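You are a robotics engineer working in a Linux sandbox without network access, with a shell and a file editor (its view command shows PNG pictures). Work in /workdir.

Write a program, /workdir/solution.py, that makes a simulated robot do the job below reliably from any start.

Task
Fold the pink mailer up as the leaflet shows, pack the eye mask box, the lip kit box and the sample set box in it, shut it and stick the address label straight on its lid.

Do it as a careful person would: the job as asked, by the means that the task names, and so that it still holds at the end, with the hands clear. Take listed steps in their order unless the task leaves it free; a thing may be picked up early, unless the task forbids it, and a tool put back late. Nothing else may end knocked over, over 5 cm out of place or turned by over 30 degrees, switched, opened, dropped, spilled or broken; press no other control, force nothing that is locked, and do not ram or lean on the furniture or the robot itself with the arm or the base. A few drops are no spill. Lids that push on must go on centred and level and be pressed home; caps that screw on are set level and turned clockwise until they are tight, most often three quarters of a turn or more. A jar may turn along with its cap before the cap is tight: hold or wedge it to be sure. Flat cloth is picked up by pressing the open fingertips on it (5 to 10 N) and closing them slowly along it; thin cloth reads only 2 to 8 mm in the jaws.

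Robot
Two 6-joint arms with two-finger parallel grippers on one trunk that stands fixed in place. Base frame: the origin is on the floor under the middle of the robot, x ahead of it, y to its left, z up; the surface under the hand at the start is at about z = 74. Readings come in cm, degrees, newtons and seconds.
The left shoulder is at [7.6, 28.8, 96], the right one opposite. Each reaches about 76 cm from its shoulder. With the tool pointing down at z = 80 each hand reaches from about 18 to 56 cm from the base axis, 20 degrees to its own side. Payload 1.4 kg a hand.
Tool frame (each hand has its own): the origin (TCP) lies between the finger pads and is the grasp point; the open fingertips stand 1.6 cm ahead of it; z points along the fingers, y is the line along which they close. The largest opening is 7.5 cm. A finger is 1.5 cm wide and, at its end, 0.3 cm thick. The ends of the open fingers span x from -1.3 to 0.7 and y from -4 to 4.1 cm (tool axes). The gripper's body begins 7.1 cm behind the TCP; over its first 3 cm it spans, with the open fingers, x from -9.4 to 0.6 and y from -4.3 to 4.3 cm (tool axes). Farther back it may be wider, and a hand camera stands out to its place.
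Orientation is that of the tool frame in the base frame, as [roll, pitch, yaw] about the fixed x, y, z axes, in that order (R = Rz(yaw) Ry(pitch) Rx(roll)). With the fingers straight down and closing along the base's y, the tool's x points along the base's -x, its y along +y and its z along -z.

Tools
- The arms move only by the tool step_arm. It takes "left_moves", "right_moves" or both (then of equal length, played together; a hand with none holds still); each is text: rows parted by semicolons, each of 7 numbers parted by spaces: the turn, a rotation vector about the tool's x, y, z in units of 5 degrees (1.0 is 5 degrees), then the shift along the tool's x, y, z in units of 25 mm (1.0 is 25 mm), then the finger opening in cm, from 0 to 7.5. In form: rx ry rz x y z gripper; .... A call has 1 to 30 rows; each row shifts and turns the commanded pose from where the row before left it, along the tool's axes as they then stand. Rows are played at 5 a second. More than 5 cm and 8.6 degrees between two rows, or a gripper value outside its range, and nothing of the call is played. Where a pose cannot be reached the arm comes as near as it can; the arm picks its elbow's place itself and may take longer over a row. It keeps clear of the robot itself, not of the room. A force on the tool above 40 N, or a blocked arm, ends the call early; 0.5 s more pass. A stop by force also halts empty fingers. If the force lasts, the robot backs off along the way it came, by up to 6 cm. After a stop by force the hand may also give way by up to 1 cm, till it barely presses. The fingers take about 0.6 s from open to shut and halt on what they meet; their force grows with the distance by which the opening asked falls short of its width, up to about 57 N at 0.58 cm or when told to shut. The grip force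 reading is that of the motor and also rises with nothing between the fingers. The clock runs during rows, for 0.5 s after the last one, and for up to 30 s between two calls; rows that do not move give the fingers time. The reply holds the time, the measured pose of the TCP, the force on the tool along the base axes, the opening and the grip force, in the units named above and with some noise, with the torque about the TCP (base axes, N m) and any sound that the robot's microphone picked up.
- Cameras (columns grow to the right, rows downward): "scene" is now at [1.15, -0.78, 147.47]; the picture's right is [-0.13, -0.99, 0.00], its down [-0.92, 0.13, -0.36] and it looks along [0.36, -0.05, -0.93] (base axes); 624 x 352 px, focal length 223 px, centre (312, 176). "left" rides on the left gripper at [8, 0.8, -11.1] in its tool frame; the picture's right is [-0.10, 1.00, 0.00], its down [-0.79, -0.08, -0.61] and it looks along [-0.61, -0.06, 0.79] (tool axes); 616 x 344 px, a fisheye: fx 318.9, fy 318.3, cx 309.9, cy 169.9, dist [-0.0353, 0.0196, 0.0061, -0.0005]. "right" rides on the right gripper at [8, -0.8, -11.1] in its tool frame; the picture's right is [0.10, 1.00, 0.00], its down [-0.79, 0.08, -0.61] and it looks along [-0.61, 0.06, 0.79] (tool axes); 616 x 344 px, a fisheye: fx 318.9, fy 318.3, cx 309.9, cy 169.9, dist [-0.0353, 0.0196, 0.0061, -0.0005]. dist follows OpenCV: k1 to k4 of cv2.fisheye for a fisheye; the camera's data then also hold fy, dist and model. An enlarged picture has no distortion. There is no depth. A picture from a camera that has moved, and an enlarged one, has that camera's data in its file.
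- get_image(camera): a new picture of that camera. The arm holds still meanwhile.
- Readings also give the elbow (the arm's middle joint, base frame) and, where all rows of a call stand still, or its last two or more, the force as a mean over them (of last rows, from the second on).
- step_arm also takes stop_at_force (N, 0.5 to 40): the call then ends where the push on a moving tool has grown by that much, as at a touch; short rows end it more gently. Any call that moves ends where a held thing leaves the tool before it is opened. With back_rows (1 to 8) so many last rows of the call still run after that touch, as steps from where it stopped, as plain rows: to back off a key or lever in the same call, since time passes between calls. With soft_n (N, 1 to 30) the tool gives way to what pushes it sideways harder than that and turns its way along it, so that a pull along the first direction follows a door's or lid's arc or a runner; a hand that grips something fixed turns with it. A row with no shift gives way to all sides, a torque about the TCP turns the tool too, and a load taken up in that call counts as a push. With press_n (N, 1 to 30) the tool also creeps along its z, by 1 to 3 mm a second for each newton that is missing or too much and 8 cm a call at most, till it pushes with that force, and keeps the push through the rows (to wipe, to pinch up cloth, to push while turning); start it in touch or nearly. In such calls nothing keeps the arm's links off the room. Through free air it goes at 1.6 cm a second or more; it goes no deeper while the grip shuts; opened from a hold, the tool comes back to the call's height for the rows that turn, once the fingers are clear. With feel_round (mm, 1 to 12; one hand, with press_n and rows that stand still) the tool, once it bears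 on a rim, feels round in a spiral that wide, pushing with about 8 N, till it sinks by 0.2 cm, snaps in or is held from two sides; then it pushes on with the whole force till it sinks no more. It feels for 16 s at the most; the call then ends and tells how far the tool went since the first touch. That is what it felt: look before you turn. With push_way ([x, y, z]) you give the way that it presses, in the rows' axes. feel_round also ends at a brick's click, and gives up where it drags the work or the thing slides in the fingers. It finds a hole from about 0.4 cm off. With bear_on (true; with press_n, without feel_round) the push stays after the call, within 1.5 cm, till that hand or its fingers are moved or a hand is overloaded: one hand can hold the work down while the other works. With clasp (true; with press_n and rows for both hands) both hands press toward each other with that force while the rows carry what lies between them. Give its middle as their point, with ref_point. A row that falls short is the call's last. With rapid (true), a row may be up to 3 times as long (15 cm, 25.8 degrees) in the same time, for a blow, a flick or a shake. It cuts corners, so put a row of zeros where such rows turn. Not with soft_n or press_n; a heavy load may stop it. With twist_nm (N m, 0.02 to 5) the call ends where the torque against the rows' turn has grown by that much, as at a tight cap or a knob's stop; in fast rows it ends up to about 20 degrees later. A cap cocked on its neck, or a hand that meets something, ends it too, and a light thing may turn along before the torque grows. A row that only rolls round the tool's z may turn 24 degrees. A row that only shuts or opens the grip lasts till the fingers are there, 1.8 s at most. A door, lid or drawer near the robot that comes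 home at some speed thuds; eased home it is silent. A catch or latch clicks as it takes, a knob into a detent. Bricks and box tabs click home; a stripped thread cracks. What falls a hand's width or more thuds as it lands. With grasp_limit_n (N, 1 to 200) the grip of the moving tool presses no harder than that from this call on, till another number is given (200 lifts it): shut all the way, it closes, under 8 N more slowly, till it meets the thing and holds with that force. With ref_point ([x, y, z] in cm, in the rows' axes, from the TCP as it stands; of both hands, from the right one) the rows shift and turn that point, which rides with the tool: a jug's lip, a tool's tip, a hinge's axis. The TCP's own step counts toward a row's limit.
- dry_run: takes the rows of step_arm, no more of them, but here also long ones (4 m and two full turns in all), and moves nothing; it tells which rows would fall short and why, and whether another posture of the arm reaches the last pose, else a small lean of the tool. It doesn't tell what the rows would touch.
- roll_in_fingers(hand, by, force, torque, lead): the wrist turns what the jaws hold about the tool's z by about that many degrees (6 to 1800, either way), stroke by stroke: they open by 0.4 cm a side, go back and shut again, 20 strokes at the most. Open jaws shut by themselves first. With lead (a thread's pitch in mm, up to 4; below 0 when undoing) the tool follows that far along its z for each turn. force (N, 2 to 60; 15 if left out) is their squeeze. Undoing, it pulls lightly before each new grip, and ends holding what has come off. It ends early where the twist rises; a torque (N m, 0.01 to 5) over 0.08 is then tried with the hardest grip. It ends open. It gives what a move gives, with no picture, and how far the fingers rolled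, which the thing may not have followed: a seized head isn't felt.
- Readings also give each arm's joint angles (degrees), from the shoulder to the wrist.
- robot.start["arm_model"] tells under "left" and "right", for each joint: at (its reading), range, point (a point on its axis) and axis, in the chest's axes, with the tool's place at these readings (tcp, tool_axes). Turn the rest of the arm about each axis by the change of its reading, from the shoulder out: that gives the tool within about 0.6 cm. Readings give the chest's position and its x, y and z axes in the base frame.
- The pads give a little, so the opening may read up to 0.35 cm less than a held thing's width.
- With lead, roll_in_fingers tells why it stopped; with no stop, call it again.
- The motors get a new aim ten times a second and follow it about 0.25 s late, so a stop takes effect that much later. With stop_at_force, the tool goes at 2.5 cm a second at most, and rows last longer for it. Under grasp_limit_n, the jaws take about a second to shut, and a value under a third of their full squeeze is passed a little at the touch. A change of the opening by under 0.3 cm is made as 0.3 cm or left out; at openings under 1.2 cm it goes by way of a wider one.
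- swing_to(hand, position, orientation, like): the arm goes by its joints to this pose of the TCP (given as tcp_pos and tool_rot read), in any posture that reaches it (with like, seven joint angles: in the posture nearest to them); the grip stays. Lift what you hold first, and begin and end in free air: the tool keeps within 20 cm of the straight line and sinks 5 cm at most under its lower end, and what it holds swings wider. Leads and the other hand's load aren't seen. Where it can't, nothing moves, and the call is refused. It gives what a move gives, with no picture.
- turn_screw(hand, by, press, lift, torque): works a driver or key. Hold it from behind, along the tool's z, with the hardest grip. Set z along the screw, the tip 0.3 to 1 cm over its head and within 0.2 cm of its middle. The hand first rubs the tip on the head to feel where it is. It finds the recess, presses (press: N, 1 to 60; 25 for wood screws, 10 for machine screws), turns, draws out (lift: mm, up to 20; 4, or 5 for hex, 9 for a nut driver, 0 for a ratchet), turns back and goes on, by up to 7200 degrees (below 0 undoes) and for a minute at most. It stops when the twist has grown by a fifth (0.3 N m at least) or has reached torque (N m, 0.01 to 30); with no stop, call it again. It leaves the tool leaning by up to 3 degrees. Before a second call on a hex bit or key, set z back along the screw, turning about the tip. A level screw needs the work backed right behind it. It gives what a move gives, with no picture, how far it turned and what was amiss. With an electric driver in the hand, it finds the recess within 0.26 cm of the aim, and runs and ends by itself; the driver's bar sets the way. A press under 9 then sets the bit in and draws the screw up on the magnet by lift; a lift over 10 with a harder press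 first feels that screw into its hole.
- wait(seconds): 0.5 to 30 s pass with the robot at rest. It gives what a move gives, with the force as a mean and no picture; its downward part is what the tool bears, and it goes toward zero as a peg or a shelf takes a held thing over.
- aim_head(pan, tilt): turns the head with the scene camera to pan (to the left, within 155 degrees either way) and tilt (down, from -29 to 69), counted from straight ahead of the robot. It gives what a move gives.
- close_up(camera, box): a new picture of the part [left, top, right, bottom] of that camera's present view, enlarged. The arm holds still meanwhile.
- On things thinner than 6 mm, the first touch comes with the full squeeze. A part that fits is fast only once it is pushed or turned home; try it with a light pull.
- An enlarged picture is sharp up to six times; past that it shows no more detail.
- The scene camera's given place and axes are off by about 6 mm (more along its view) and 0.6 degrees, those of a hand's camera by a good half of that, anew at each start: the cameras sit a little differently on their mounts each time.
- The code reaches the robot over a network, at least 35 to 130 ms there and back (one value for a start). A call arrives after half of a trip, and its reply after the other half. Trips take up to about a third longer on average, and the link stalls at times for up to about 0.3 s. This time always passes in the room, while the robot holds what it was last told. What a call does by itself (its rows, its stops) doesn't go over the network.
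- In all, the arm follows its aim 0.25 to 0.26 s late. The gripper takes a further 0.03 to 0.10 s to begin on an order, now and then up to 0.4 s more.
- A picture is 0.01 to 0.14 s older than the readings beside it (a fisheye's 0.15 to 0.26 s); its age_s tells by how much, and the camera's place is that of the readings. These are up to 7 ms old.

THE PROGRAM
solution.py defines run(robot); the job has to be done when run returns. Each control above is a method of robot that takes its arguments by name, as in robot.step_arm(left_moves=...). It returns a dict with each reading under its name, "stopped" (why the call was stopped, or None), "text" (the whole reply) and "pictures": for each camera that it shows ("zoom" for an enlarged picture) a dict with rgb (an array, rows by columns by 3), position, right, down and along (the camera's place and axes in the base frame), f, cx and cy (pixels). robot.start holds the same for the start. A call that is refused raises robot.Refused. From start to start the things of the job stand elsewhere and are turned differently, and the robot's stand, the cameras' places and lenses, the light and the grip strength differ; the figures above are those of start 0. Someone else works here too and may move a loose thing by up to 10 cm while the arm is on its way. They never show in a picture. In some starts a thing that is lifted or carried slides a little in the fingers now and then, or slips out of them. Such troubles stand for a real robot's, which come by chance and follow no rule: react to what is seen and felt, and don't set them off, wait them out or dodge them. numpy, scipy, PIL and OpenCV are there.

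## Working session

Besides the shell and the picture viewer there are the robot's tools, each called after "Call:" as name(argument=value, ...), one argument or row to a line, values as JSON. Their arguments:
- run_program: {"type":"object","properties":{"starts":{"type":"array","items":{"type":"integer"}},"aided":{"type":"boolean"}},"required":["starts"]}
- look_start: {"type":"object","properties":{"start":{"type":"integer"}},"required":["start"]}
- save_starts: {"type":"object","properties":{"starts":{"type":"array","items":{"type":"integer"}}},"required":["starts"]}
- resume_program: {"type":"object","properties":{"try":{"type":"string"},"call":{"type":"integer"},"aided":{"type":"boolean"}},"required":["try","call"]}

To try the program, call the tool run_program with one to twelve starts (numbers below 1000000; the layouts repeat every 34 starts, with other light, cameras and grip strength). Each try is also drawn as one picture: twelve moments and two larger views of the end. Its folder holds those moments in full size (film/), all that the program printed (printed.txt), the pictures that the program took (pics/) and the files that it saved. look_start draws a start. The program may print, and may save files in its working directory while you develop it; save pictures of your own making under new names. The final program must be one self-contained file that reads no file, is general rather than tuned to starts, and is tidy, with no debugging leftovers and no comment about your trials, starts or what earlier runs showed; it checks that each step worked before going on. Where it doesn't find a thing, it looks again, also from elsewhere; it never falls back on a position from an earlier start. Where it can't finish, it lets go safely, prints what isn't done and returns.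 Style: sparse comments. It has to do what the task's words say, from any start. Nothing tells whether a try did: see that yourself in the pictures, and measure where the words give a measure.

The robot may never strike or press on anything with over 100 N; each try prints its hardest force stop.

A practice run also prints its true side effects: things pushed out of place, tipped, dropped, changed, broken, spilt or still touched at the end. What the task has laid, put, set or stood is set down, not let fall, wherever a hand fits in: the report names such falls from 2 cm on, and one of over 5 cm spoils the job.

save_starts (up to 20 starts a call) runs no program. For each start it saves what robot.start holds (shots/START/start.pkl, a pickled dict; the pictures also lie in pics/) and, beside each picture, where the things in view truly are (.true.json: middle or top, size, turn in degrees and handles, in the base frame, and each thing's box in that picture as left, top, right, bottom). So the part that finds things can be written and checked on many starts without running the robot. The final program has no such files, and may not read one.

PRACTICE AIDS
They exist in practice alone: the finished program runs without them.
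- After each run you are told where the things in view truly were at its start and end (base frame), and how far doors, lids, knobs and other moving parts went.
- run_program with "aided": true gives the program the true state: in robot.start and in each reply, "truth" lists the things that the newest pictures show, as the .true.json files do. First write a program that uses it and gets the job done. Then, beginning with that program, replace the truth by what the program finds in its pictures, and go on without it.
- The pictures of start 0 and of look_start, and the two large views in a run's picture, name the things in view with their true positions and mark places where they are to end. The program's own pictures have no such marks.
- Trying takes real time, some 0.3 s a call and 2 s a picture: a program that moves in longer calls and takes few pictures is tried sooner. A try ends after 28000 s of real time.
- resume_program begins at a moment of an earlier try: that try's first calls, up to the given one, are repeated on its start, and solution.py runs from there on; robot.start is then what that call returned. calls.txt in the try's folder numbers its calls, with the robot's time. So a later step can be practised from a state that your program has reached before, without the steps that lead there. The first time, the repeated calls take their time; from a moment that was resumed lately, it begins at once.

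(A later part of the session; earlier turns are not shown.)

```bash
cd /workdir && cat src/h_walls.py src/i_sides.py
```

```text
def ear_pose(m, angle, lean, grip=0, radius=2.4, height=2.9, slope=None, finger=0):
    """Fingers pointing at the back right ear's crease along the slope, their tips where it would be at that angle."""
    R, (c, s) = m.bent(earBR=angle if slope is None else slope).frame("earBR"), cs(lean)
    point = m.bent(earBR=angle).on("earBR", 8.98 + radius, 5.9 + height)
    return at(point, tool(R @ V(-c, -s, 0), R[:, 2]), grip, finger)


def scoop_pose(m, lean, angle, radius, slope=82):
    return ear_pose(m, angle, lean, 4, radius, slope=slope, finger=-1)


def handle_pose(m, angle, wall, grip=0):
    return ear_pose(m.bent(back=wall), angle, 34, grip, height=3.6)


def side_tool(m, side, tilt, lean):
    """Fingers closing across a side wall, pointing inward by the tilt and towards the lid by the lean."""
    (c, s), (cl, sl) = cs(tilt), cs(lean)
    return tool(m.R @ V(-side * s * cl, sl, -c * cl), m.R @ V(-c, 0, side * s))


def front_pose(m, angle, grip, off=0.0):
    """The left hand's pinch of the front wall from above."""
    m = m.bent(front=angle)
    R, (c, s) = m.frame("front"), cs(32)
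    return at(m.on("front", -4.5, -9.7, CARD / 2 + off), tool(R @ V(s, c, 0), R[:, 2]), grip)


def choose_places(job):
    """Shift the working places so that the blank and the left hand stay clear of the feeder, leaflet and wall."""
    blocks, blank = job.fixtures(), job.m

    def blank_room(shift):
        job.shift = shift
        rims = np.vstack([job.place(36, 1, -113).rim(), job.place(39, 1, -96).bent(back=60).rim()])
        return min(distance(blocks, rims).min(), 2.5) + shift @ (0.5, 0.15)

    def hand_room(y):
        m = Mailer.lying(39, y, -88, blank.angles).bent(back=88)
        poses = flap_approach(m, -1) + back_ear_way(m, -1)[:6]
        return min(min(job.left.clearance(job.left.joints_for(pose)[0], blocks, 0) for pose in poses), 2.0) + 0.1 * min(y + 4, 0)

    job.shift = max((V(x, y) for x in (0, -1, -2) for y in range(0, -9, -1)), key=blank_room)
    job.left_y = max(range(-4, -17, -2), key=hand_room)
    print("   places", job.shift, job.left_y)  #D


def drag_places(m, goal):
    return [m.towards(goal, share) for share in np.linspace(0, 1, 2 + int(apart(m, goal) / 3))]


def plan_scoop(job, goal):
    """The right hand's lean and the left hand's hold for taking the blank to the goal by its ear, or None."""
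    m, things, arm = job.m, job.things(), job.right
    places = drag_places(m, goal)
    room = [distance(things, place.rim()).min() for place in places]
    if min(room) < min(1.0, room[0], room[-1]) - 0.3 or not on_table(job, m(16, 8.8), 1):
        return None
    for lean in (0, -8, 8, -15):
        poses = [scoop_pose(m, lean, *p) for p in ((0, 7), (56, 5.4), (3, 7, 48), (42, 2.4, 45))]
        way = [poses[0].moved(6 * Z), *poses, *[ear_pose(place, 45, lean) for place in places]]
        if arm.rate(way, things, floor=1.0) < 1.0:
            continue
        joints = [arm.joints_for(pose)[0] for pose in poses]
        for point in (m(u, v, CARD) for u, v in ((-4, 5), (-7, 5), (-4, 8.8), (-11, 3))):
            for tilt, swing in ((12, 8), (12, -30), (20, 0), (3, 0)):
                hold = at(point, ori(bearing(point - job.left.points[0]) + swing, tilt), 7)
                if all(job.left.rate([hold, hold.moved(8 * Z)], things, q, 1.5) > 1.5 for q in joints):
                    return lean, hold
    return None


def shove_blank(job):
    m, goal = job.m, job.place(36, -2, -100)
    edges = ((19, 5.5, Y), (19, -5.5, -Y), (22.4, 3, X), (22.4, -3, X), (7.7, 26, X), (13.5, 19.3, X), (3.5, 29.3, Y),
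             (4, -12.1, -Y), (10, -11.9, -Y), (14.4, -8.5, X), (14.4, 8.5, X))
    contacts = [(m(k * u, v), m.R @ (normal * (k, 1, 1))) for u, v, normal in edges for k in (-1, 1)]
    place = shove(job, m, goal, contacts, m.rim(), 14.5, job.things())
    if not place:
        raise Failed("the blank cannot be brought within reach")
    job.m = m.placed(place.centre, place.R)
    job.look(shift=2, spin=8, half=42)


def scoop(job, lean, hold):
    """Lift the back right ear off the table and pinch it, while the left hand holds the blank; False if that missed."""
    rig, arm, left, planned = job.rig, job.right, job.left, job.m
    over = scoop_pose(planned, lean, 0, 7)
    rig.go(left, hold.moved(8 * Z).freely(), hold.moved(3 * Z))
    rig.go(arm, over.moved(6 * Z).freely(), over.moved(3 * Z), over.moved(3 * Z))
    if job.look(dict(earBR=2 + planned["earBR"] / 2), arm) > 2.5:
        return False
    m, hold = job.m, hold.carried(planned, job.m)
    inward = -m.R[:, 0]

    def tip(*place):
        return scoop_pose(m, lean, *place)

    rig.move({left: [hold.moved(Z), hold, hold.pushing(-16 * Z)], arm: [tip(0, 7).moved(1.3 * Z)]}, speed=0.7)
    if m["earBR"] < 14:
        down, edge = tip(-0.5, 6.44), tip(-0.5, 5.44)
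        rig.go(arm, down, down.pushing(-1.5 * Z), edge.pushing(-Z), edge.pushing(6 * inward - Z), speed=0.7)
        rig.go(arm, *[tip(a, 5.44).pushing(6 * (cs(a / 2)[0] * inward - cs(a / 2)[1] * Z)) for a in range(4, 57, 4)])
        peek(job, arm, "lifted")  #D
        rig.go(arm, tip(45, 6.2), tip(25, 8, 65), speed=2)
    rig.go(arm, tip(3, 7, 48), speed=2)
    rig.go(arm, tip(4, 4.5, 48), tip(15, 3.2, 48), tip(42, 2.4, 45), speed=1)
    rig.go(arm, *[ear_pose(m, 45, lean, grip, finger=-1) for grip in (3, 2, 1)], *[ear_pose(m, 45, lean)] * 3)
    rig.go(left, hold.moved(Z), hold.moved(8 * Z), left.rest)
    job.m = m.bent(earBR=42)
    print("   scooped", lean, arm.opening)  #D
    return arm.opening > PINCHED


def release(job, *arms, opening=3.0, back=8.0):
    """Open the fingers where they are and draw them back."""
    poses = {arm: arm.pose.opened(max(opening, arm.opening)) for arm in arms}
    job.rig.move({arm: [pose] * 3 + [pose.back(back)] for arm, pose in poses.items()}, grasp_limit_n=200)


def fetch_blank(job):
    """Bring the flat blank to the working place; ends with its back right ear in the right hand."""
    rig, arm, goal = job.rig, job.right, job.place(36, 1, -113).bent(earBR=42)
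    job.park(job.left, arm)
    job.look(half=42)
    for _ in range(5):
        for _ in range(12):
            plan = plan_scoop(job, goal)
            if plan:
                break
            shove_blank(job)
        if plan and scoop(job, *plan):
            lean = plan[0]
            rig.go(arm, *[ear_pose(m.bent(back=6), 45, lean) for m in drag_places(job.m, goal)], ear_pose(goal, 42, lean), speed=2)
            job.m = goal
            if arm.opening > PINCHED and job.look() < 3:
                m = job.m
                rig.go(arm, *[ear_pose(m, 42, lean, 1.5)] * 2, handle_pose(m, 42, 0, 1.5), *[handle_pose(m, 42, 0)] * 4)
                if arm.opening > PINCHED:
                    return
        release(job, arm, back=4)
        job.park(job.left, arm)
        job.m = job.m.bent(earBR=min(job.m["earBR"], 12))
        job.look(dict(earBR=8), half=42)
    raise Failed("the blank could not be picked up")


def crease_back_wall(job):
    """Fold the back wall well over by its ear and keep it there, so that it will stand by itself."""
    rig, arm = job.rig, job.right
    first, last = job.m, job.place(38, 0, -80)

    def sweep(wall):
        m = first.towards(last, np.clip((wall - 20) / 70, 0, 1))
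        return handle_pose(m, np.interp(wall, (0, 60, 90, 115), (42, 22, 10, 0)), wall)

    rig.go(arm, *map(sweep, range(10, 141, 10)), sweep(145))
    see(job, "over")  #D
    rig.call("wait", seconds=25)
    rig.go(arm, *map(sweep, range(140, 79, -10)))
    job.m = last.bent(back=80, earBR=14)
    print("   creased", arm.opening)  #D
    if arm.opening < PINCHED:
        raise Failed("the ear slipped from the fingers")


def raise_front_wall(job):
    """Lean the back wall back till the floor tips up, take the front wall and set the floor down again."""
    rig, left, right = job.rig, job.left, job.right
    first, last = job.m, job.place(39, 1, -102)
    rig.go(right, *[handle_pose(first.towards(last, t), 14 + 10 * t, 80 - 40 * t) for t in np.linspace(0, 1, 6)], speed=2, spin=4)
    job.m = last.placed(last.centre, turn(-26 * last.R[:, 0]) @ last.R).bent(back=66, earBR=24)
    job.look(dict(back=6, lid=3, front=2, wingR=8), lift=1.2)
    tipped = job.m
    wide = front_pose(tipped, 30, 7, -1.5)
    rig.go(left, wide.back(6).moved(6 * Z).freely(), wide.back(6), wide, speed=2)
    rig.go(left, *[front_pose(tipped, 30, *p) for p in ((5, -1), (3, -0.5), (1, 0), (0, 0), (0, 0), (0, 0))])
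    print("   front", left.opening)  #D
    if left.opening < PINCHED:
        raise Failed("the front wall was missed")
    flat, shares = job.place(39, 1, -96), np.linspace(0, 1, 8)
    rig.move({left: [front_pose(tipped.towards(flat, t), 30 + 62 * t, 0) for t in shares],
              right: [handle_pose(last.towards(flat, t), 24, 40 + 50 * t, 1.5) for t in shares]}, together=True)
    job.m = flat.bent(front=88, back=75, earBR=15)
    release(job, right, back=6)
    job.park(right)
    see(job, "lowered")  #D
    rig.go(left, left.goal.pushing(-6 * Z), speed=1)
    rig.go(left, left.pose.opened(0), *[left.pose.opened(1.5)] * 3)
    job.m = job.m.bent(front=68)
    job.look(dict(front=8, back=8, lid=1, earBR=10, wingR=8))
    m = job.m = job.m.bent(front=90)
    rig.go(left, front_pose(m, 85, 1.5), *[front_pose(m, 91, 0)] * 4, front_pose(m, 91, 0).pushing(-3 * Z))
    print("   front again", left.opening)  #D
    if left.opening < PINCHED:
        raise Failed("the front wall slipped from the fingers")


def back_ear_way(m, side):
    """Poses in which a fingertip pushes a back ear right round; low down where the wall is loose, or it would open."""
    name, loose, outward = "earB" + "LR"[side > 0], m["back"] < 82, side * m.R[:, 0]
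    m = m.bent(back=63) if loose else m
    way = [at(m.bent(**{name: a}).on(name, side * 12.4, 7.5 if loose else 8.3, -0.35),
              side_tool(m, side, 45, np.interp(a, (0, 130), (0, 42))), 0) for a in (-20, *range(0, 166 if loose else 196, 15))]
    return [way[0].moved(5 * outward + 5 * Z).freely(), way[0].moved(3 * outward), *way]


def front_ear_way(m, side):
    def tip(angle):
        c, s = cs(angle)
        height, tilt, lean = (3.8, 20, np.interp(angle, (0, 120), (10, 0))) if side > 0 else (4.6, 35, 16)
        return at(m(side * (9 + 3.6 * c + 0.4 * s), -5.9 + 3.6 * s - 0.6 * c, height), side_tool(m, side, tilt, lean), 0)

    return [tip(-30).moved(8 * Z).freely(), tip(-30).moved(3 * Z), *map(tip, range(-30, 181, 15))]


def push_ear(job, side, way, seconds):
    rig, arm = job.rig, job.arm(side)
    rig.go(arm, *way[:3])
    rig.go(arm, *way[3:], speed=2)
    see(job, "ear", (4 * side, 0, 3), 20)  #D
    rig.call("wait", seconds=seconds)
    rig.go(arm, *way[:6:-1], way[7].moved(5 * side * job.m.R[:, 0] + 7 * Z))


def fold_ears(job, side, enough=80):
    back, front = "earB" + "LR"[side > 0], "earF" + "LR"[side > 0]
    for seconds in (1, 12, 20):
        if min(job.m[back], job.m[front]) >= enough:
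            return
        if job.m[back] < enough:
            loose = job.m["back"] < 82
            push_ear(job, side, back_ear_way(job.m, side), seconds + 9 * loose)
            job.m = job.m.bent(back=61 if loose else job.m["back"], **{back: 82})
        if job.m[front] < enough:
            push_ear(job, side, front_ear_way(job.m, side), seconds)
            job.m = job.m.bent(**{front: 88})
        job.park(job.arm(side))
        job.look({"front": 2, "back": 5, "lid": 1, "wingR": 5, back: 12, front: 12}, half=28)
    if min(job.m[back], job.m[front]) < enough - 8:
        raise Failed("an ear does not stay folded")


def pull_back_wall(job):
    """Pinch the back right ear from above and pull its wall upright; it falls back less far than before."""
    rig, arm, m = job.rig, job.right, job.m

    def ear(wall, grip, angle=90):
        return at(m.bent(back=wall, earBR=angle).on("earBR", 12.18, 9.1), side_tool(m, 1, 0, 35 + 0.4 * (wall - 90)), grip)

    wide = ear(m["back"], 5, m["earBR"])
    rig.go(arm, wide.back(8).freely(), wide)
    rig.go(arm, ear(m["back"], 2), *[ear(m["back"], 0)] * 4, grasp_limit_n=200)
    print("   back ear", arm.opening)  #D
    if arm.opening > PINCHED:
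        rig.go(arm, *[ear(wall, 0) for wall in (*np.linspace(m["back"], 94, 5), 94)])
        see(job, "pulled", (4, 0, 3), 20)  #D
        rig.go(arm, *[ear(84, 0)] * 2)
        job.m = m.bent(back=76)
    release(job, arm, back=7)
    job.look(dict(front=2, back=5, earBR=8, earFR=6))


def clamp_ears(job):
    """Pinch both right ears lightly, drag the back one down till its wall is upright and grip; False if it is not."""
    rig, arm, m = job.rig, job.right, job.m

    def both(drag, grip, outward=0.0):
        return at(m(8.9 + outward, 1.2 - 0.3 * drag, 2.5 - drag), side_tool(m, 1, 0, 36), grip)

    wide = both(0, 6, 2.5 * max(cs(m["earBR"])[0], 0))
    rig.go(arm, wide.back(9).freely(), wide)
    rig.go(arm, both(0, 3.5), both(0, 1.5), *[both(0, 0)] * 5, grasp_limit_n=4)
    print("   both ears", arm.opening)  #D
    drag = 0.5
    for _ in range(10):
        short = 87 - job.m["back"]
        if abs(short) < 2.5 or drag > 2.6:
            break
        drag += np.sign(short) * np.clip(abs(short) / 16, 0.25, 0.6)
        rig.go(arm, *[both(drag, 0)] * 2, speed=0.5)
        job.look(dict(back=5, lid=0.5), shift=0.3, spin=1)
    rig.go(arm, *[arm.goal] * 5, grasp_limit_n=200)
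    print("   clamped", arm.opening, drag)  #D
    return arm.opening > PINCHED and 83 < job.m["back"] < 90


def clamp_walls(job):
    """With the left hand on the front wall, get both walls upright in one pinch of the right hand."""
    for _ in range(4):
        fold_ears(job, 1, 66)
        if job.m["back"] < 72:
            pull_back_wall(job)
        if job.m["back"] > 69:
            if clamp_ears(job):
                release(job, job.left, opening=2)
                job.park(job.left)
                job.m = job.m.bent(front=89, earBR=88, earFR=88)
                job.look(dict(front=2, back=4, lid=1))
                return
            release(job, job.right, back=9)
            job.m = job.m.bent(back=min(job.m["back"], 75))
            job.look(dict(front=2, back=6, earBR=8, earFR=6))
    raise Failed("the back wall could not be set upright")


def carry_box(job, arm, x, y, yaw, free=None, press=5):
    """Carry the mailer by the pinch that the arm has on it, and press it on the table."""
    m, pose = job.m, arm.pose.opened(0)
    goal = Mailer.lying(x, y, yaw, m.angles)
    there = pose.carried(m, goal)
    job.rig.go(arm, pose.moved(1.5 * Z), there.moved(1.5 * Z), there.pushing(-press * Z), speed=1.5)
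    job.m = goal
    job.look(free or dict(front=2, back=4, lid=1))


def flap_pose(m, side, u, z, grip, tilt, lean):
    """The inner fingertip at that place in the middle of a side flap."""
    return at(m(side * u, -0.3, z), side_tool(m, side, tilt, lean), grip, side)


def flap_approach(m, side):
    under = flap_pose(m, side, 19.5, 1.8, 0, 52, 10)
    return [under.moved(4.3 * side * m.R[:, 0] + height * Z) for height in (8, 1.5)] + [under]


def side_pose(m, side, grip, tilt=0, height=1.5):
    """A pinch of the folded side wall from above."""
    return at(m(side * 8.95, -0.3, height), side_tool(m, side, tilt, 25), grip)


def roll_side(job, side):
    """Roll a side flap over the ears and squeeze it till its tabs click into the floor."""
    rig, m, arm, end = job.rig, job.m, job.arm(side), "LR"[side > 0]
    holder, hold = arm.other, arm.other.goal
    above, *under = flap_approach(m, side)

    def poses(*places):
        return [flap_pose(m, side, *place) for place in places]

    rig.move({holder: [hold.moved(4 * Z)], arm: [above.freely()]}, speed=1.5)
    rig.go(arm, *under)
    rig.move({holder: [hold], arm: poses((18.5, 4.5, 0, 52, 12))}, speed=1.0, together=True)
    see(job, "under")  #D
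    over = poses((16.5, 8, 0, 52, 14), (13.5, 10.2, 1, 52, 16), (10.2, 11, 4, 52, 18), (7.8, 10.4, 6.5, 54, 20),
                 (6.5, 8.8, 7, 56, 20), (6.5, 7.2, 6.6, 58, 20), (6.9, 6, 6, 60, 20))
    rig.go(arm, *over[:-1], over[-1].pushing(-5 * Z), speed=1.5)
    peek(job, arm, "pressed")  #D
    clicks = rig.clicks
    for pose in poses((5.6, 5.2, 6, 40, 22), (5, 3.8, 5.6, 20, 24), (5.6, 2.4, 4.4, 5, 25), (6.6, 1.7, 3.2, 0, 25), (7.9, 1.6, 1.6, 0, 25)):
        rig.go(arm, pose, speed=1.0, spin=5)
    peek(job, arm, "low")  #D
    job.m = m.bent(**{"outer" + end: 90, "top" + end: 85, "inner" + end: 95})
    aside = at(hold.p + hold.R @ TIP, turn(-5 * side * m.R[:, 1]) @ hold.R, 0, push=hold.push)
    for _ in range(4):
        rig.go(arm, *[side_pose(m, side, 0)] * 3, grasp_limit_n=200)
        rig.move({arm: [side_pose(m, side, 0, -11).pushing(-9 * Z)], holder: [aside]}, spin=3, together=True)
        peek(job, arm, "tilt")  #D
        rig.go(arm, side_pose(m, side, 1.5, -11), side_pose(m, side, 2.2, -11))
        rig.move({arm: [side_pose(m, side, 2.2)], holder: [hold]}, together=True)
        peek(job, arm, "open")  #D
        if rig.clicks > clicks:
            return
    raise Failed("a side wall did not click home")


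def left_side(job):
    carry_box(job, job.right, 39, job.left_y, -88)
    fold_ears(job, -1)
    roll_side(job, -1)


def right_side(job):
    rig, m = job.rig, job.m
    rig.go(job.left, side_pose(m, -1, 3, height=2.5), *[side_pose(m, -1, 0, height=2.5)] * 3, speed=2)
    print("   left wall", job.left.opening)  #D
    if not DOUBLE < job.left.opening < 1.4:
        raise Failed("the left wall was missed")
    release(job, job.right, back=9)
    job.park(job.right)
    job.look(dict(front=2, back=4, lid=1))
    carry_box(job, job.left, 39, 3, -92, dict(front=2, back=4, lid=1, earBR=8, earFR=8))
    fold_ears(job, 1)
    roll_side(job, 1)
    release(job, job.left, job.right, back=9)
    job.park(job.left, job.right)
    job.look(dict(front=1, back=4, lid=2, wingL=4, wingR=6, tuck=2))
```

```bash
cd /workdir && cat src/j_lid.py src/k_label.py src/y_run.py dev/dbg.py
```

```text
WING_PINCH = {1: (5.0, 2.6, 12), -1: (6.8, 3.6, 30)}


def lid_pose(m, side, height, depth, lean, grip, off=0.0):
    """Fingers in the lid's plane, coming from that side and leaning towards its crease."""
    R, (c, s) = m.frame("lid"), cs(lean)
    point = m.on("lid", side * (8.18 - depth), 12.19 + height, CARD / 2 + off)
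    return at(point, tool(R @ V(-side * c, -s, 0), side * R[:, 2]), grip)


def wing_pinch(m, side, grip=0):
    return lid_pose(m, side, *WING_PINCH[side], grip, 0.35)


def wing_way(m, side):
    """Poses in which one finger pushes a wing right round, while the other passes behind the lid."""
    pinch, name = wing_pinch(m, side, 1.8), "wing" + "LR"[side > 0]

    def tip(angle, grip=7.5, radius=3.8):
        bent = m.bent(**{name: angle})
        push = np.interp(angle, (-20, 20, 120, 155), (0, 2, 2, 0)) * bent.frame(name)[:, 2]
        return at(bent.on(name, side * (8.18 + radius), 12.69 + WING_PINCH[side][0], -0.3), pinch.R, grip, side, push)

    return [tip(-40).back(5).freely(), *map(tip, range(-40, 141, 20)), tip(155, 7.5, 4.0), tip(160, 2.4, 3.8), pinch]


def tuck_pose(m, lid, tuck, grip=None):
    """The left hand astride the tuck flap's crease, one fingertip on the lid and one on the flap."""
    m, (c, s) = m.bent(lid=lid, tuck=tuck), cs(20)
    a, b = m.on("lid", -3, 19.64, 0), m.on("tuck", -3, 27.64, 0)
    R = tool(c * np.cross(m.R[:, 0], unit(b - a)) + s * m.R[:, 0], a - b)
    return at(a, R, grip or np.linalg.norm(b - a), 1)


def hold_lid(job):
    rig, arm = job.rig, job.right
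    for _ in range(3):
        wide = lid_pose(job.m, 1, 7, 2.6, 30, 5, -0.3)
        rig.go(arm, wide.back(11).freely(), wide.back(7))
        if job.look(dict(back=1, lid=3, wingL=4, wingR=6, tuck=2)) > 2.5:
            continue
        rig.go(arm, lid_pose(job.m, 1, 7, 2.6, 30, 5, -0.3), lid_pose(job.m, 1, 7, 2.6, 30, 2.5))
        if rig.grip(arm, 0) > PINCHED:
            return
        release(job, arm, opening=5, back=11)
    raise Failed("the lid was missed")


def fold_wing(job, side):
    """Fold a wing of the lid and pinch it flat, while the other hand holds the lid."""
    rig, arm, name = job.rig, job.arm(side), "wing" + "LR"[side > 0]
    rig.go(arm.other, arm.other.goal.pushing(-6 * Z))
    for _ in range(3):
        way = wing_way(job.m, side)
        rig.go(arm, *way[:2])
        rig.go(arm, *way[2:], speed=1.5)
        rig.grip(arm, 0, 30)
        print("   wing", side, arm.opening)  #D
        peek(job, arm, "pinched")  #D
        if arm.opening > DOUBLE:
            job.m = job.m.bent(**{name: 170})
            return
        release(job, arm, opening=4, back=8)
        job.m = job.m.bent(**{name: 40})
        job.look({"lid": 3, name: 20})
    raise Failed("a wing of the lid could not be folded")


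def fold_wings(job):
    """Crease both wings; ends with the right one pinched against the lid."""
    def room(m):
        least = min(job.arm(side).rate(wing_way(m, side)[:3], job.fixtures()) for side in (-1, 1))
        return min(least, 2.5) - apart(m, job.m) / 10

    job.park(job.right)
    hold_lid(job)
    places = [Mailer.lying(x, y, yaw, job.m.angles) for x in (36, 37.5, 39) for y in (0, 2, 4) for yaw in (-91, -87, -83)]
    place = max([job.m, *places], key=room)
    print("   plan wings", place.t[:2], round(place.yaw), round(room(place), 1))  #D
    if place is not job.m:
        carry_box(job, job.right, *place.t[:2], place.yaw, dict(lid=3), 0)
    fold_wing(job, -1)
    release(job, job.right, opening=4, back=10)
    fold_wing(job, 1)
    job.rig.call("wait", seconds=2)
    release(job, job.left, opening=4, back=9)
    job.m = job.m.bent(wingL=103)


def lower_lid(job):
    """Fold the tuck flap with the left hand and lower the lid by its wing till the flap is behind the front wall."""
    rig, left, right = job.rig, job.left, job.right
    job.look(dict(lid=5, tuck=2 + job.m["tuck"] / 8, wingL=8), half=24)
    lid = job.m["lid"] + 2
    m, (along, behind, _) = job.m.bent(lid=lid), job.m.R.T
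    astride, hold = tuck_pose(m, lid, 118), right.goal.pushing(-behind - 2 * Z)

    def tip(angle, force=2.4, grip=7.5):
        bent = m.bent(tuck=angle)
        return at(bent.on("tuck", -3, 23.64 + np.interp(angle, (50, 114), (4.8, 4.0)), -0.1),
                  turn(along * np.interp(angle, (0, 90), (-25, 0))) @ astride.R, grip, -1, force * bent.frame("tuck")[:, 2])

    def lowered(angle):
        hinge = m.on("lid", 0, 12.19)
        return hold.carried(Block(hinge, np.eye(3), None), Block(hinge, turn(along * (angle - lid)), None))

    rig.go(left, tip(-30, 0).back(5).freely(), tip(-30, 0))
    rig.go(left, tip(-10, 0), *map(tip, range(0, 46, 15)), speed=1)
    rig.move({left: [*map(tip, range(60, 106, 15)), tip(114, 2.4, astride.grip + 0.6)], right: [hold]}, speed=1)
    rig.go(left, astride.pushing(1.5 * behind), speed=1)
    peek(job, left, "astride")  #D
    rig.move({left: [tuck_pose(m, angle, 118).pushing(1.5 * behind) for angle in (56, 61, 66, 68)],
              right: [lowered(angle) for angle in (57, 63, 69, 73)]}, speed=0.5, spin=3, together=True)
    peek(job, left, "low")  #D
    job.m = m.bent(lid=69, tuck=100)
    rig.go(left, left.goal.back(3), left.goal.back(6), left.rest, speed=1.5)
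    peek(job, right, "in")  #D
    job.look(dict(lid=4), half=24)
    if shows_front_rim(job):
        return True
    rig.go(right, *[lowered(angle) for angle in (66, 59, lid)], speed=1, spin=4)
    job.m = job.m.bent(lid=lid - 2, tuck=64)
    return False


def shows_front_rim(job):
    """Whether the cut top edge of the front wall is in sight, so that the tuck flap does not lie over it."""
    m = job.m
    view = job.rig.scene_view(m(0, -3, 6), 20)
    rim = np.array([[m(u, v - 5.9, 6.37) for u in np.r_[-6:-1.9:0.25, 2:6.1:0.25]] for v in np.linspace(-0.6, 0.6, 9)])
    share = view.sample(Silhouette(view, m).dashes, view.px(rim)).mean(1).max()
    print("   rim", NCALL[0], round(share, 2), brief(truth(job.rig.reply)))  #D
    return share > 0.3


def lid_press(m, angle, force=0.0):
    """The left hand with one fingertip on the lid by its crease and the other nearer its front."""
    m, (c, s) = m.bent(lid=angle), cs(30)
    a, b, inward = m.on("lid", -4, 13.6, 0), m.on("lid", -2.3, 20.2, 0), m.frame("lid")[:, 2]
    R = tool(c * inward + s * np.cross(inward, unit(a - b)), a - b)
    return at(a, R, np.linalg.norm(a - b), 1, force * unit(inward - Z))


def lid_is_shut(job):
    """Whether the right hand's camera shows the lid level with the walls."""
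    rig, m = job.rig, job.m
    rig.go(job.right, *[looking_at(m(0, -2, 7), side_tool(m, 1, 55, 0), 28).freely()] * 2)
    angle = Silhouette(rig.hand_view(job.right), m).best_angle(m.bent(lid=68), "lid", 10)["lid"]
    print("   lid", NCALL[0], angle, brief(truth(job.rig.reply)))  #D
    job.park(job.right)
    return angle > 83


def tuck_in(job):
    """Lower the lid with its wings and tuck flap inside the walls, and press it shut."""
    rig, left, right, first = job.rig, job.left, job.right, job.m
    m = Mailer.lying(42, 7, -76, first.angles)
    rig.go(right, *[wing_pinch(first.towards(m, t), 1).moved(0.8 * Z) for t in (0, 0.5, 1)],
           *[wing_pinch(m.bent(lid=a), 1) for a in (0, 10, 20, 30, 40, 52)], speed=1.5, spin=5)
    job.m = m.bent(lid=49)
    if not any(lower_lid(job) for _ in range(3)):
        raise Failed("the tuck flap did not go in")
    m, hold = job.m, lid_press(job.m, 66)
    rig.go(left, hold.back(6).freely(), hold.back(1), lid_press(m, 66, 8), speed=1)
    peek(job, left, "held")  #D
    loose = right.goal.moved(-0.6 * right.goal.R[:, 1]).opened(1.9)
    rig.go(right, *[loose] * 3, loose.back(5), speed=0.8)
    peek(job, left, "free")  #D
    job.park(right)
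    for seconds in (3, 20):
        rig.go(left, *[lid_press(m, angle, 8) for angle in range(int(job.m["lid"]) + 3, 97, 3)], speed=0.7, spin=3)
        peek(job, left, "pressed")  #D
        rig.call("wait", seconds=seconds)
        rig.go(left, lid_press(m, 90).back(1.5), lid_press(m, 90).back(7), left.rest, speed=2)
        job.m = m.bent(lid=90, tuck=90, wingL=100, wingR=100)
        job.look(shift=2, spin=6, half=24)
        if lid_is_shut(job) and shows_front_rim(job):
            return
        m = job.m = job.m.bent(lid=68)
        rig.go(left, lid_press(m, 68).back(6).freely(), lid_press(m, 68), speed=1)
    raise Failed("the lid did not stay shut")


def label_pose(label, lean, sense):
    """A pinch of the label's near end; the sense tells which finger is uppermost."""
    c, s = cs(lean)
    return at(label(0, -3.55), tool(label.R @ V(s, c, 0), sense * label.R[:, 2]), 0)


def peel_way(label, slope, lean, sense):
    """Poses that bring one finger under the label's end, turn that up to the slope, pinch it and peel it off."""
    held = label.raised(slope, -2.2)
    pinch, wide = label_pose(held, lean, sense), np.interp(slope, (40, 70), (4, 6.5))

    def under(share, grip, gap=0.0):
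        edge = label.raised(share * slope, -2.2)(0, -4.75)
        return at(edge + held.R @ V(0, 1.25, -gap), pinch.R, grip, -sense)

    near = under(0, wide, 0.9)
    return [near.back(5).moved(3 * Z), near.back(2.5), near, under(0, wide), under(0.5, wide), under(0.9, 2), pinch,
            *[pinch.moved(label.R @ V(0, 0.15 * up, up)) for up in (2, 5, 9)]]


def label_place(m):
    return Label(m(2.0, 0.1, 6.55), m.R)


def lay_way(goal, pinch, held):
    """Poses that lay the held label on its place, far end first."""
    def hand(chord, slope):
        R = goal.R @ rx(-slope)
        return pinch.carried(held, Label(goal.raised(chord, 4.75)(0, 0.004 * abs(slope - chord) - 3.55) + R @ V(0, 3.55, 0), R))

    hover = hand(38, 38).moved(2 * Z)
    return [hover.moved(4 * Z), hover, hand(42, 38), hand(32, 38), hand(22, 38), hand(13, 36), hand(7, 35)]


def clasp_pose(m, side, off=0.0):
    return at(m(side * (9.5 + off), 0, 3.2), side_tool(m, side, 28, 28), 0, push=-3 * side * (off == 0) * m.R[:, 0])


def plan_label(job):
    """The pinch (slope, lean, sense) and the place of the mailer that leave the left hand most room."""
    arm, label, fixtures = job.left, job.label, job.fixtures()
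    places = [Mailer.lying(x, y, yaw, job.m.angles) for yaw in (-70, -85, -100, -115, -130) for x, y in ((42, -2), (47, 0))]
    places = [job.m] + [m for m in places if arm.rate([clasp_pose(m, -1, 3).moved(7 * Z), clasp_pose(m, -1)], fixtures) > 2]

    def room(way, blocks):
        least = arm.rate(way, blocks, floor=0.2)
        return min(least, 2.0) if least > 0.2 else -np.inf

    def peeling(slope, lean, sense):
        return room(peel_way(label, slope, lean, sense), job.obstacles()) - abs(slope - 40) / 25

    def laying(m, lean, sense):
        way = lay_way(label_place(m), label_pose(label, lean, sense), label)
        way = [way[0], way[-1], way[-1].moved(-2.5 * m.R[:, 1])]
        return room(way, fixtures + m.blocks("lid")) - (m is not job.m) * (0.4 + apart(m, job.m) / 30)

    best = (-np.inf,)
    for lean, sense in [(sense * lean, sense) for lean in (0, 12, -12, 24, -24, 36, 48, 60, 70) for sense in (1, -1)]:
        score, slope = max((peeling(slope, lean, sense), slope) for slope in (15, 28, 40, 50, 60, 68))
        score -= (lean / 60) ** 2
        if score + 2 > best[0]:
            more, k = max((laying(m, lean, sense), k) for k, m in enumerate(places))
            best = max(best, (score + more, (slope, lean, sense), k))
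    if best[0] == -np.inf:
        raise Failed("the label is out of reach")
    print("   plan", round(best[0], 1), best[1], places[best[2]].t[:2], round(places[best[2]].yaw))  #D
    return best[1], places[best[2]]


def shift_box(job, goal):
    """Slide the shut mailer to the goal between the fingertips of both hands."""
    def both(way, **options):
        job.rig.move({job.arm(side): way(side) for side in (-1, 1)}, **options)

    m = job.m
    both(lambda k: [clasp_pose(m, k, 3).moved(7 * Z).freely(), clasp_pose(m, k, 2), clasp_pose(m, k)], speed=2)
    both(lambda k: [clasp_pose(place, k) for place in drag_places(m, goal)], speed=1.5, together=True)
    job.m = goal
    both(lambda k: [clasp_pose(goal, k, 2), clasp_pose(goal, k, 3).moved(7 * Z), job.arm(k).rest])
    job.look(shift=2, spin=6, half=24)


def take_label(job):
    """Peel the label off its feeder and bring it over the lid: the left hand's pinch and where the label lies in it."""
    rig, arm = job.rig, job.left
    for _ in range(4):
        job.label = job.find("address label", find_label, job.label.centre, 30, 0.72)
        grasp, place = plan_label(job)
        if place is not job.m:
            shift_box(job, place)
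        planned = label = job.label
        for k in range(2):
            pose = peel_way(label, *grasp)[k]
            rig.go(arm, *[pose.freely()][k:], pose, pose)
            view = rig.hand_view(arm)
            label, share = fit_label(view, label, 0.5)
            lseen(job, view, label, share)  #D
            if share < 0.4:
                break
        if share >= 0.4 and apart(label, planned, 8) < 3:
            way = peel_way(label, *grasp)
            rig.go(arm, *way[1:6], speed=0.8)
            peek(job, arm, "under")  #D
            rig.go(arm, *[way[6]] * 5, grasp_limit_n=20)
            carried = arm.pose.opened(0), label.raised(grasp[0], -2.2)
            rig.go(arm, *way[7:], speed=1)
            peek(job, arm, "peeled")  #D
            job.look(half=24)
            above, hover = lay_way(label_place(job.m), *carried)[:2]
            rig.go(arm, above.freely(), above, hover, hover, speed=2)
            carried = label_in_hand(job, *carried)
            if carried:
                return carried
        job.park(job.right)
        rig.go(arm, arm.goal.back(3).moved(4 * Z), arm.rest.opened(arm.grip))
    raise Failed("the label could not be taken")


def label_in_hand(job, pinch, held):
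    """The left hand's pose and the label as the right hand's camera shows it there, or None. Its free end droops a little."""
    rig, m, now = job.rig, job.m, job.left.pose.opened(0)
    Q = now.R @ pinch.R.T
    expected = Label(now.p + Q @ (held.centre - pinch.p), Q @ held.R).raised(4, -3.5)
    pose = looking_at(m(2, 0, 9), ori(m.yaw + 175, 48), 27)
    rig.go(job.right, pose.freely(), pose, pose)
    view = rig.hand_view(job.right)
    seen_box = fit_mailer([view], m, 0.5, 1.5).mailer
    label, share = fit_label(view, expected.carried(m, seen_box))
    lseen(job, view, label, share, expected.carried(m, seen_box)); print("   box", (seen_box.t - m.t) @ m.R, seen_box.yaw - m.yaw)  #D
    return (now, label.carried(seen_box, m).raised(-4, -3.5)) if share > 0.3 else None


def stick_label(job):
    rig, left, right = job.rig, job.left, job.right
    carried = take_label(job)
    goal = label_place(job.m)
    rig.go(left, *[lay_way(goal, *carried)[1]] * 2, speed=1)
    carried = label_in_hand(job, *carried) or carried
    rig.go(left, *lay_way(goal, *carried)[1:], speed=0.7)

    def dab(y):
        pose = at(goal(0.8, y), ori(job.m.yaw + 178, 32), 0)
        return [pose.moved(1.2 * Z), *[pose.pushing(-7 * Z)] * 2, pose.moved(1.2 * Z)]

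    over, press = dab(1)[:2]
    rig.go(right, over.moved(5 * Z + 3 * goal.R[:, 0]).freely(), over, press, speed=1.5)
    see(job, "laid", (0, 0, 7), 16)  #D
    rig.grip(left, 1.2)
    rig.go(left, left.goal.moved(-2.5 * goal.R[:, 1]), speed=0.6)
    rig.go(left, left.goal.moved(goal.R @ V(-1, -1.5, 1.5)), left.goal.moved(goal.R @ V(-8, -3, 6)), left.rest)
    rig.go(right, over, *[pose for y in (2.1, 3.2, 4.2, 0, -1.1, -2.2, -3.2, -4.2) for pose in dab(y)], over.moved(6 * Z), right.rest)
    job.look(dict(lid=4), half=24)
    goal = label_place(job.m)
    view = rig.scene_view(goal.centre, 16)
    label, share = fit_label(view, goal)
    lseen(job, view, label, share, goal)  #D
    if share < 0.5 or abs(wrap(bearing(label.R[:, 0]) - job.m.yaw)) > 8:
        raise Failed("the label does not lie straight on the lid")


STEPS = [survey, choose_places, clear_cartons, fetch_blank, crease_back_wall, raise_front_wall, clamp_walls, left_side, right_side, pack, fold_wings, tuck_in, stick_label]


import pickle, json, time, traceback
np.set_printoptions(suppress=True,linewidth=200,precision=2)
TRUE={"front wall":"front","back wall":"back","lid":"lid","tuck flap":"tuck"}
for s_,k_ in (("left","L"),("right","R")):
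    for a_,b_ in (("outer wall","outer"),("wall top","top"),("inner wall","inner"),("front ear","earF"),("back ear","earB"),("lid wing","wing")): TRUE[s_+" "+a_]=b_+k_
def things(r):
    t=r.get("truth") or []
    return t.get("things",[]) if isinstance(t,dict) else t
def truth(r):
    out={}
    for t in things(r):
        if "now" in t and t["name"][12:] in TRUE: out[TRUE[t["name"][12:]]]=t["now"]
        if t["name"]=="pink mailer": out["M"]=(t["centre"],t["yaw"],t["tilt"])
    if "M" in out:
        c,yaw=V(*out["M"][0]),out["M"][1]
        for t in things(r):
            n=TRUE.get(t["name"][12:],""); w={"B":"back","F":"front"}.get(n[3:4])
            if n[:3]=="ear" and w not in out and out.get(n,0)>80 and "centre" in t:
                p=(V(*t["centre"])-c)@rz(yaw); out[w+"~"]=round(bearing((abs(p[1])-5.9,p[2]))-40.6)
    return out
def draw(view,m,color=(0,255,0),im=None):
    if im is None: im=np.ascontiguousarray(view.pic["rgb"][:,:,::-1]).copy()
    for i,n in enumerate(NAMES):
        poly=np.array(PANELS[n][3]); pts=np.concatenate([np.linspace(a,b,8) for a,b in zip(poly,np.roll(poly,-1,0))])
        P=np.c_[pts,np.full(len(pts),0.15)]@m.Rs[i].T+m.ts[i]
        if ((P-view.eye)@view.axes[2]).min()<0.5: continue
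        cv2.polylines(im,[np.round(view.px(P)*8).astype(np.int32)],True,color,1,cv2.LINE_AA,3)
    return im
class Fake:
    def __init__(s,start): s.start=start
def dump(obj,path,robot):
    class P(pickle.Pickler):
        def persistent_id(s,o):
            if o is robot: return "robot"
            if isinstance(o,type) and globals().get(o.__name__) is o: return o.__name__
    P(open(path,"wb")).dump(obj)
def load(path,robot):
    class U(pickle.Unpickler):
        def persistent_load(s,n): return robot if n=="robot" else globals()[n]
    return U(open(path,"rb")).load()
def save(job,name):
    r=job.rig; reply=r.reply; r.reply=dict(reply); dump((job,NCALL[0]),name+".pkl",r.robot); r.reply=reply
    print("SAVED",name,"call",NCALL[0],"t",r.reply.get("time_s"))
def restore(robot,path):
    job,NCALL[0]=load(path,robot); return job
NCALL=[0]; LAST={}
_call=Rig.call
STD=("time_s","left_","right_","left joints","right joints","chest","head pan")
def _logged(self,name,**a):
    NCALL[0]+=1; r=_call(self,name,**a)
    if name in("get_image","close_up"):
        if (a.get("camera")=="scene") or not LAST: LAST.clear()
        LAST.update(truth(r))
    else:
        LAST.clear()
        for l in r["text"].split("\n"):
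            if l and not l.startswith(STD+("stops so far",)): print("   NOTE",NCALL[0],l[:260])
    return r
Rig.call=_logged
def tell(job,arm,tag="",finger=0):
    g=arm.goal; off=TIP+finger*g.grip/2*Y
    print(f"   {tag} [{NCALL[0]}] {arm.name} tip",job.m.local(arm.tip(finger)),"goal",job.m.local(g.p+g.R@off),"F",arm.force@job.m.R,"open",arm.opening)
def brief(t): return " ".join(f"{k}={x}" for k,x in sorted(t.items()) if k=="M" or abs(x)>2).replace(", ",",").replace(".0 "," ")
def see(job,tag="",uvz=(0,5,3),half=32):
    v=job.rig.scene_view(job.m(*uvz),half); print("   SEE",NCALL[0],tag,brief(truth(job.rig.reply))); return v
def peek(job,arm,tag=""):
    v=job.rig.hand_view(arm); print("   PEEK",NCALL[0],tag,brief(truth(job.rig.reply))); return v
def seen(job,views,fit,known,free):
    m=fit.mailer; t=dict(LAST); M=t.pop("M",None); free=free or {}
    err=f"err {m.t[:2]-M[0][:2]} {wrap(m.yaw-M[1]):.0f} z{M[0][2]-74.1:.1f} tilt{M[2]}" if M else ""
    print(f"   LOOK {NCALL[0]} ({m.t[0]:.1f},{m.t[1]:.1f},{m.yaw:.0f}) moved {(m.t-known.t)[:2].round(1)} {wrap(m.yaw-known.yaw):.0f} share {fit.share:.2f}/{fit.count}",err,
          " ".join(f"{k}={m[k]:.0f}/{t[k]:.0f}" if k in t else f"{k}={m[k]:.0f}" for k in free),"|",brief({k:x for k,x in t.items() if k not in free and abs(x-m.angles.get(k,0))>4}))
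    cv2.imwrite(f"fit{NCALL[0]:03d}.jpg",np.hstack([cv2.resize(draw(v,m),(624,352)) for v in views]))
def ltruth(job): return [(t["centre"],t["yaw"],t["tilt"]) for t in things(job.rig.reply) if t["name"]=="address label"]
_print=print; LOGF=[None]
def print(*a,**k):
    if LOGF[0]: _print(*a,**k,file=LOGF[0],flush=True)
    if not LOGF[0] or str(a[0]).startswith(("FAILED","DONE")): _print(*a,**k)
def drive(robot,first=None,last=None,path=None):
    LOGF[0]=open("log.txt","w")
    job=restore(robot,path) if path else Job(robot); names=[s.__name__ for s in STEPS]
    for step in STEPS[names.index(first) if first else 0:names.index(last)+1 if last else None]:
        print("STEP",step.__name__)
        try: step(job)
        except Exception as e:
            print("FAILED",step.__name__,repr(e),"call",NCALL[0],[f"{f.name}:{f.lineno}" for f in traceback.extract_tb(e.__traceback__)][-4:]); save(job,"failed")
            try: see(job,"failed")
            except Exception: pass
            return job
        save(job,step.__name__)
    print("DONE")
    return job
def dlabel(v,l,c=(0,255,0),im=None):
    if im is None: im=np.ascontiguousarray(v.pic["rgb"][:,:,::-1]).copy()
    cv2.polylines(im,[np.round(v.px(np.array([l(a*3.5,b*4.75) for a,b in ((1,1),(1,-1),(-1,-1),(-1,1))]))*8).astype(np.int32)],True,c,1,cv2.LINE_AA,3); return im
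def lseen(job,v,l,share,exp=None):
    print("   LABEL",NCALL[0],l.centre,round(bearing(l.R[:,0]),1),"share",round(share,2),*(["off",(l.centre-exp.centre)@exp.R,rotvec(exp.R.T@l.R)[2].round(1)] if exp else []),ltruth(job))
    if v: cv2.imwrite(f"fit{NCALL[0]:03d}.jpg",dlabel(v,l))
```

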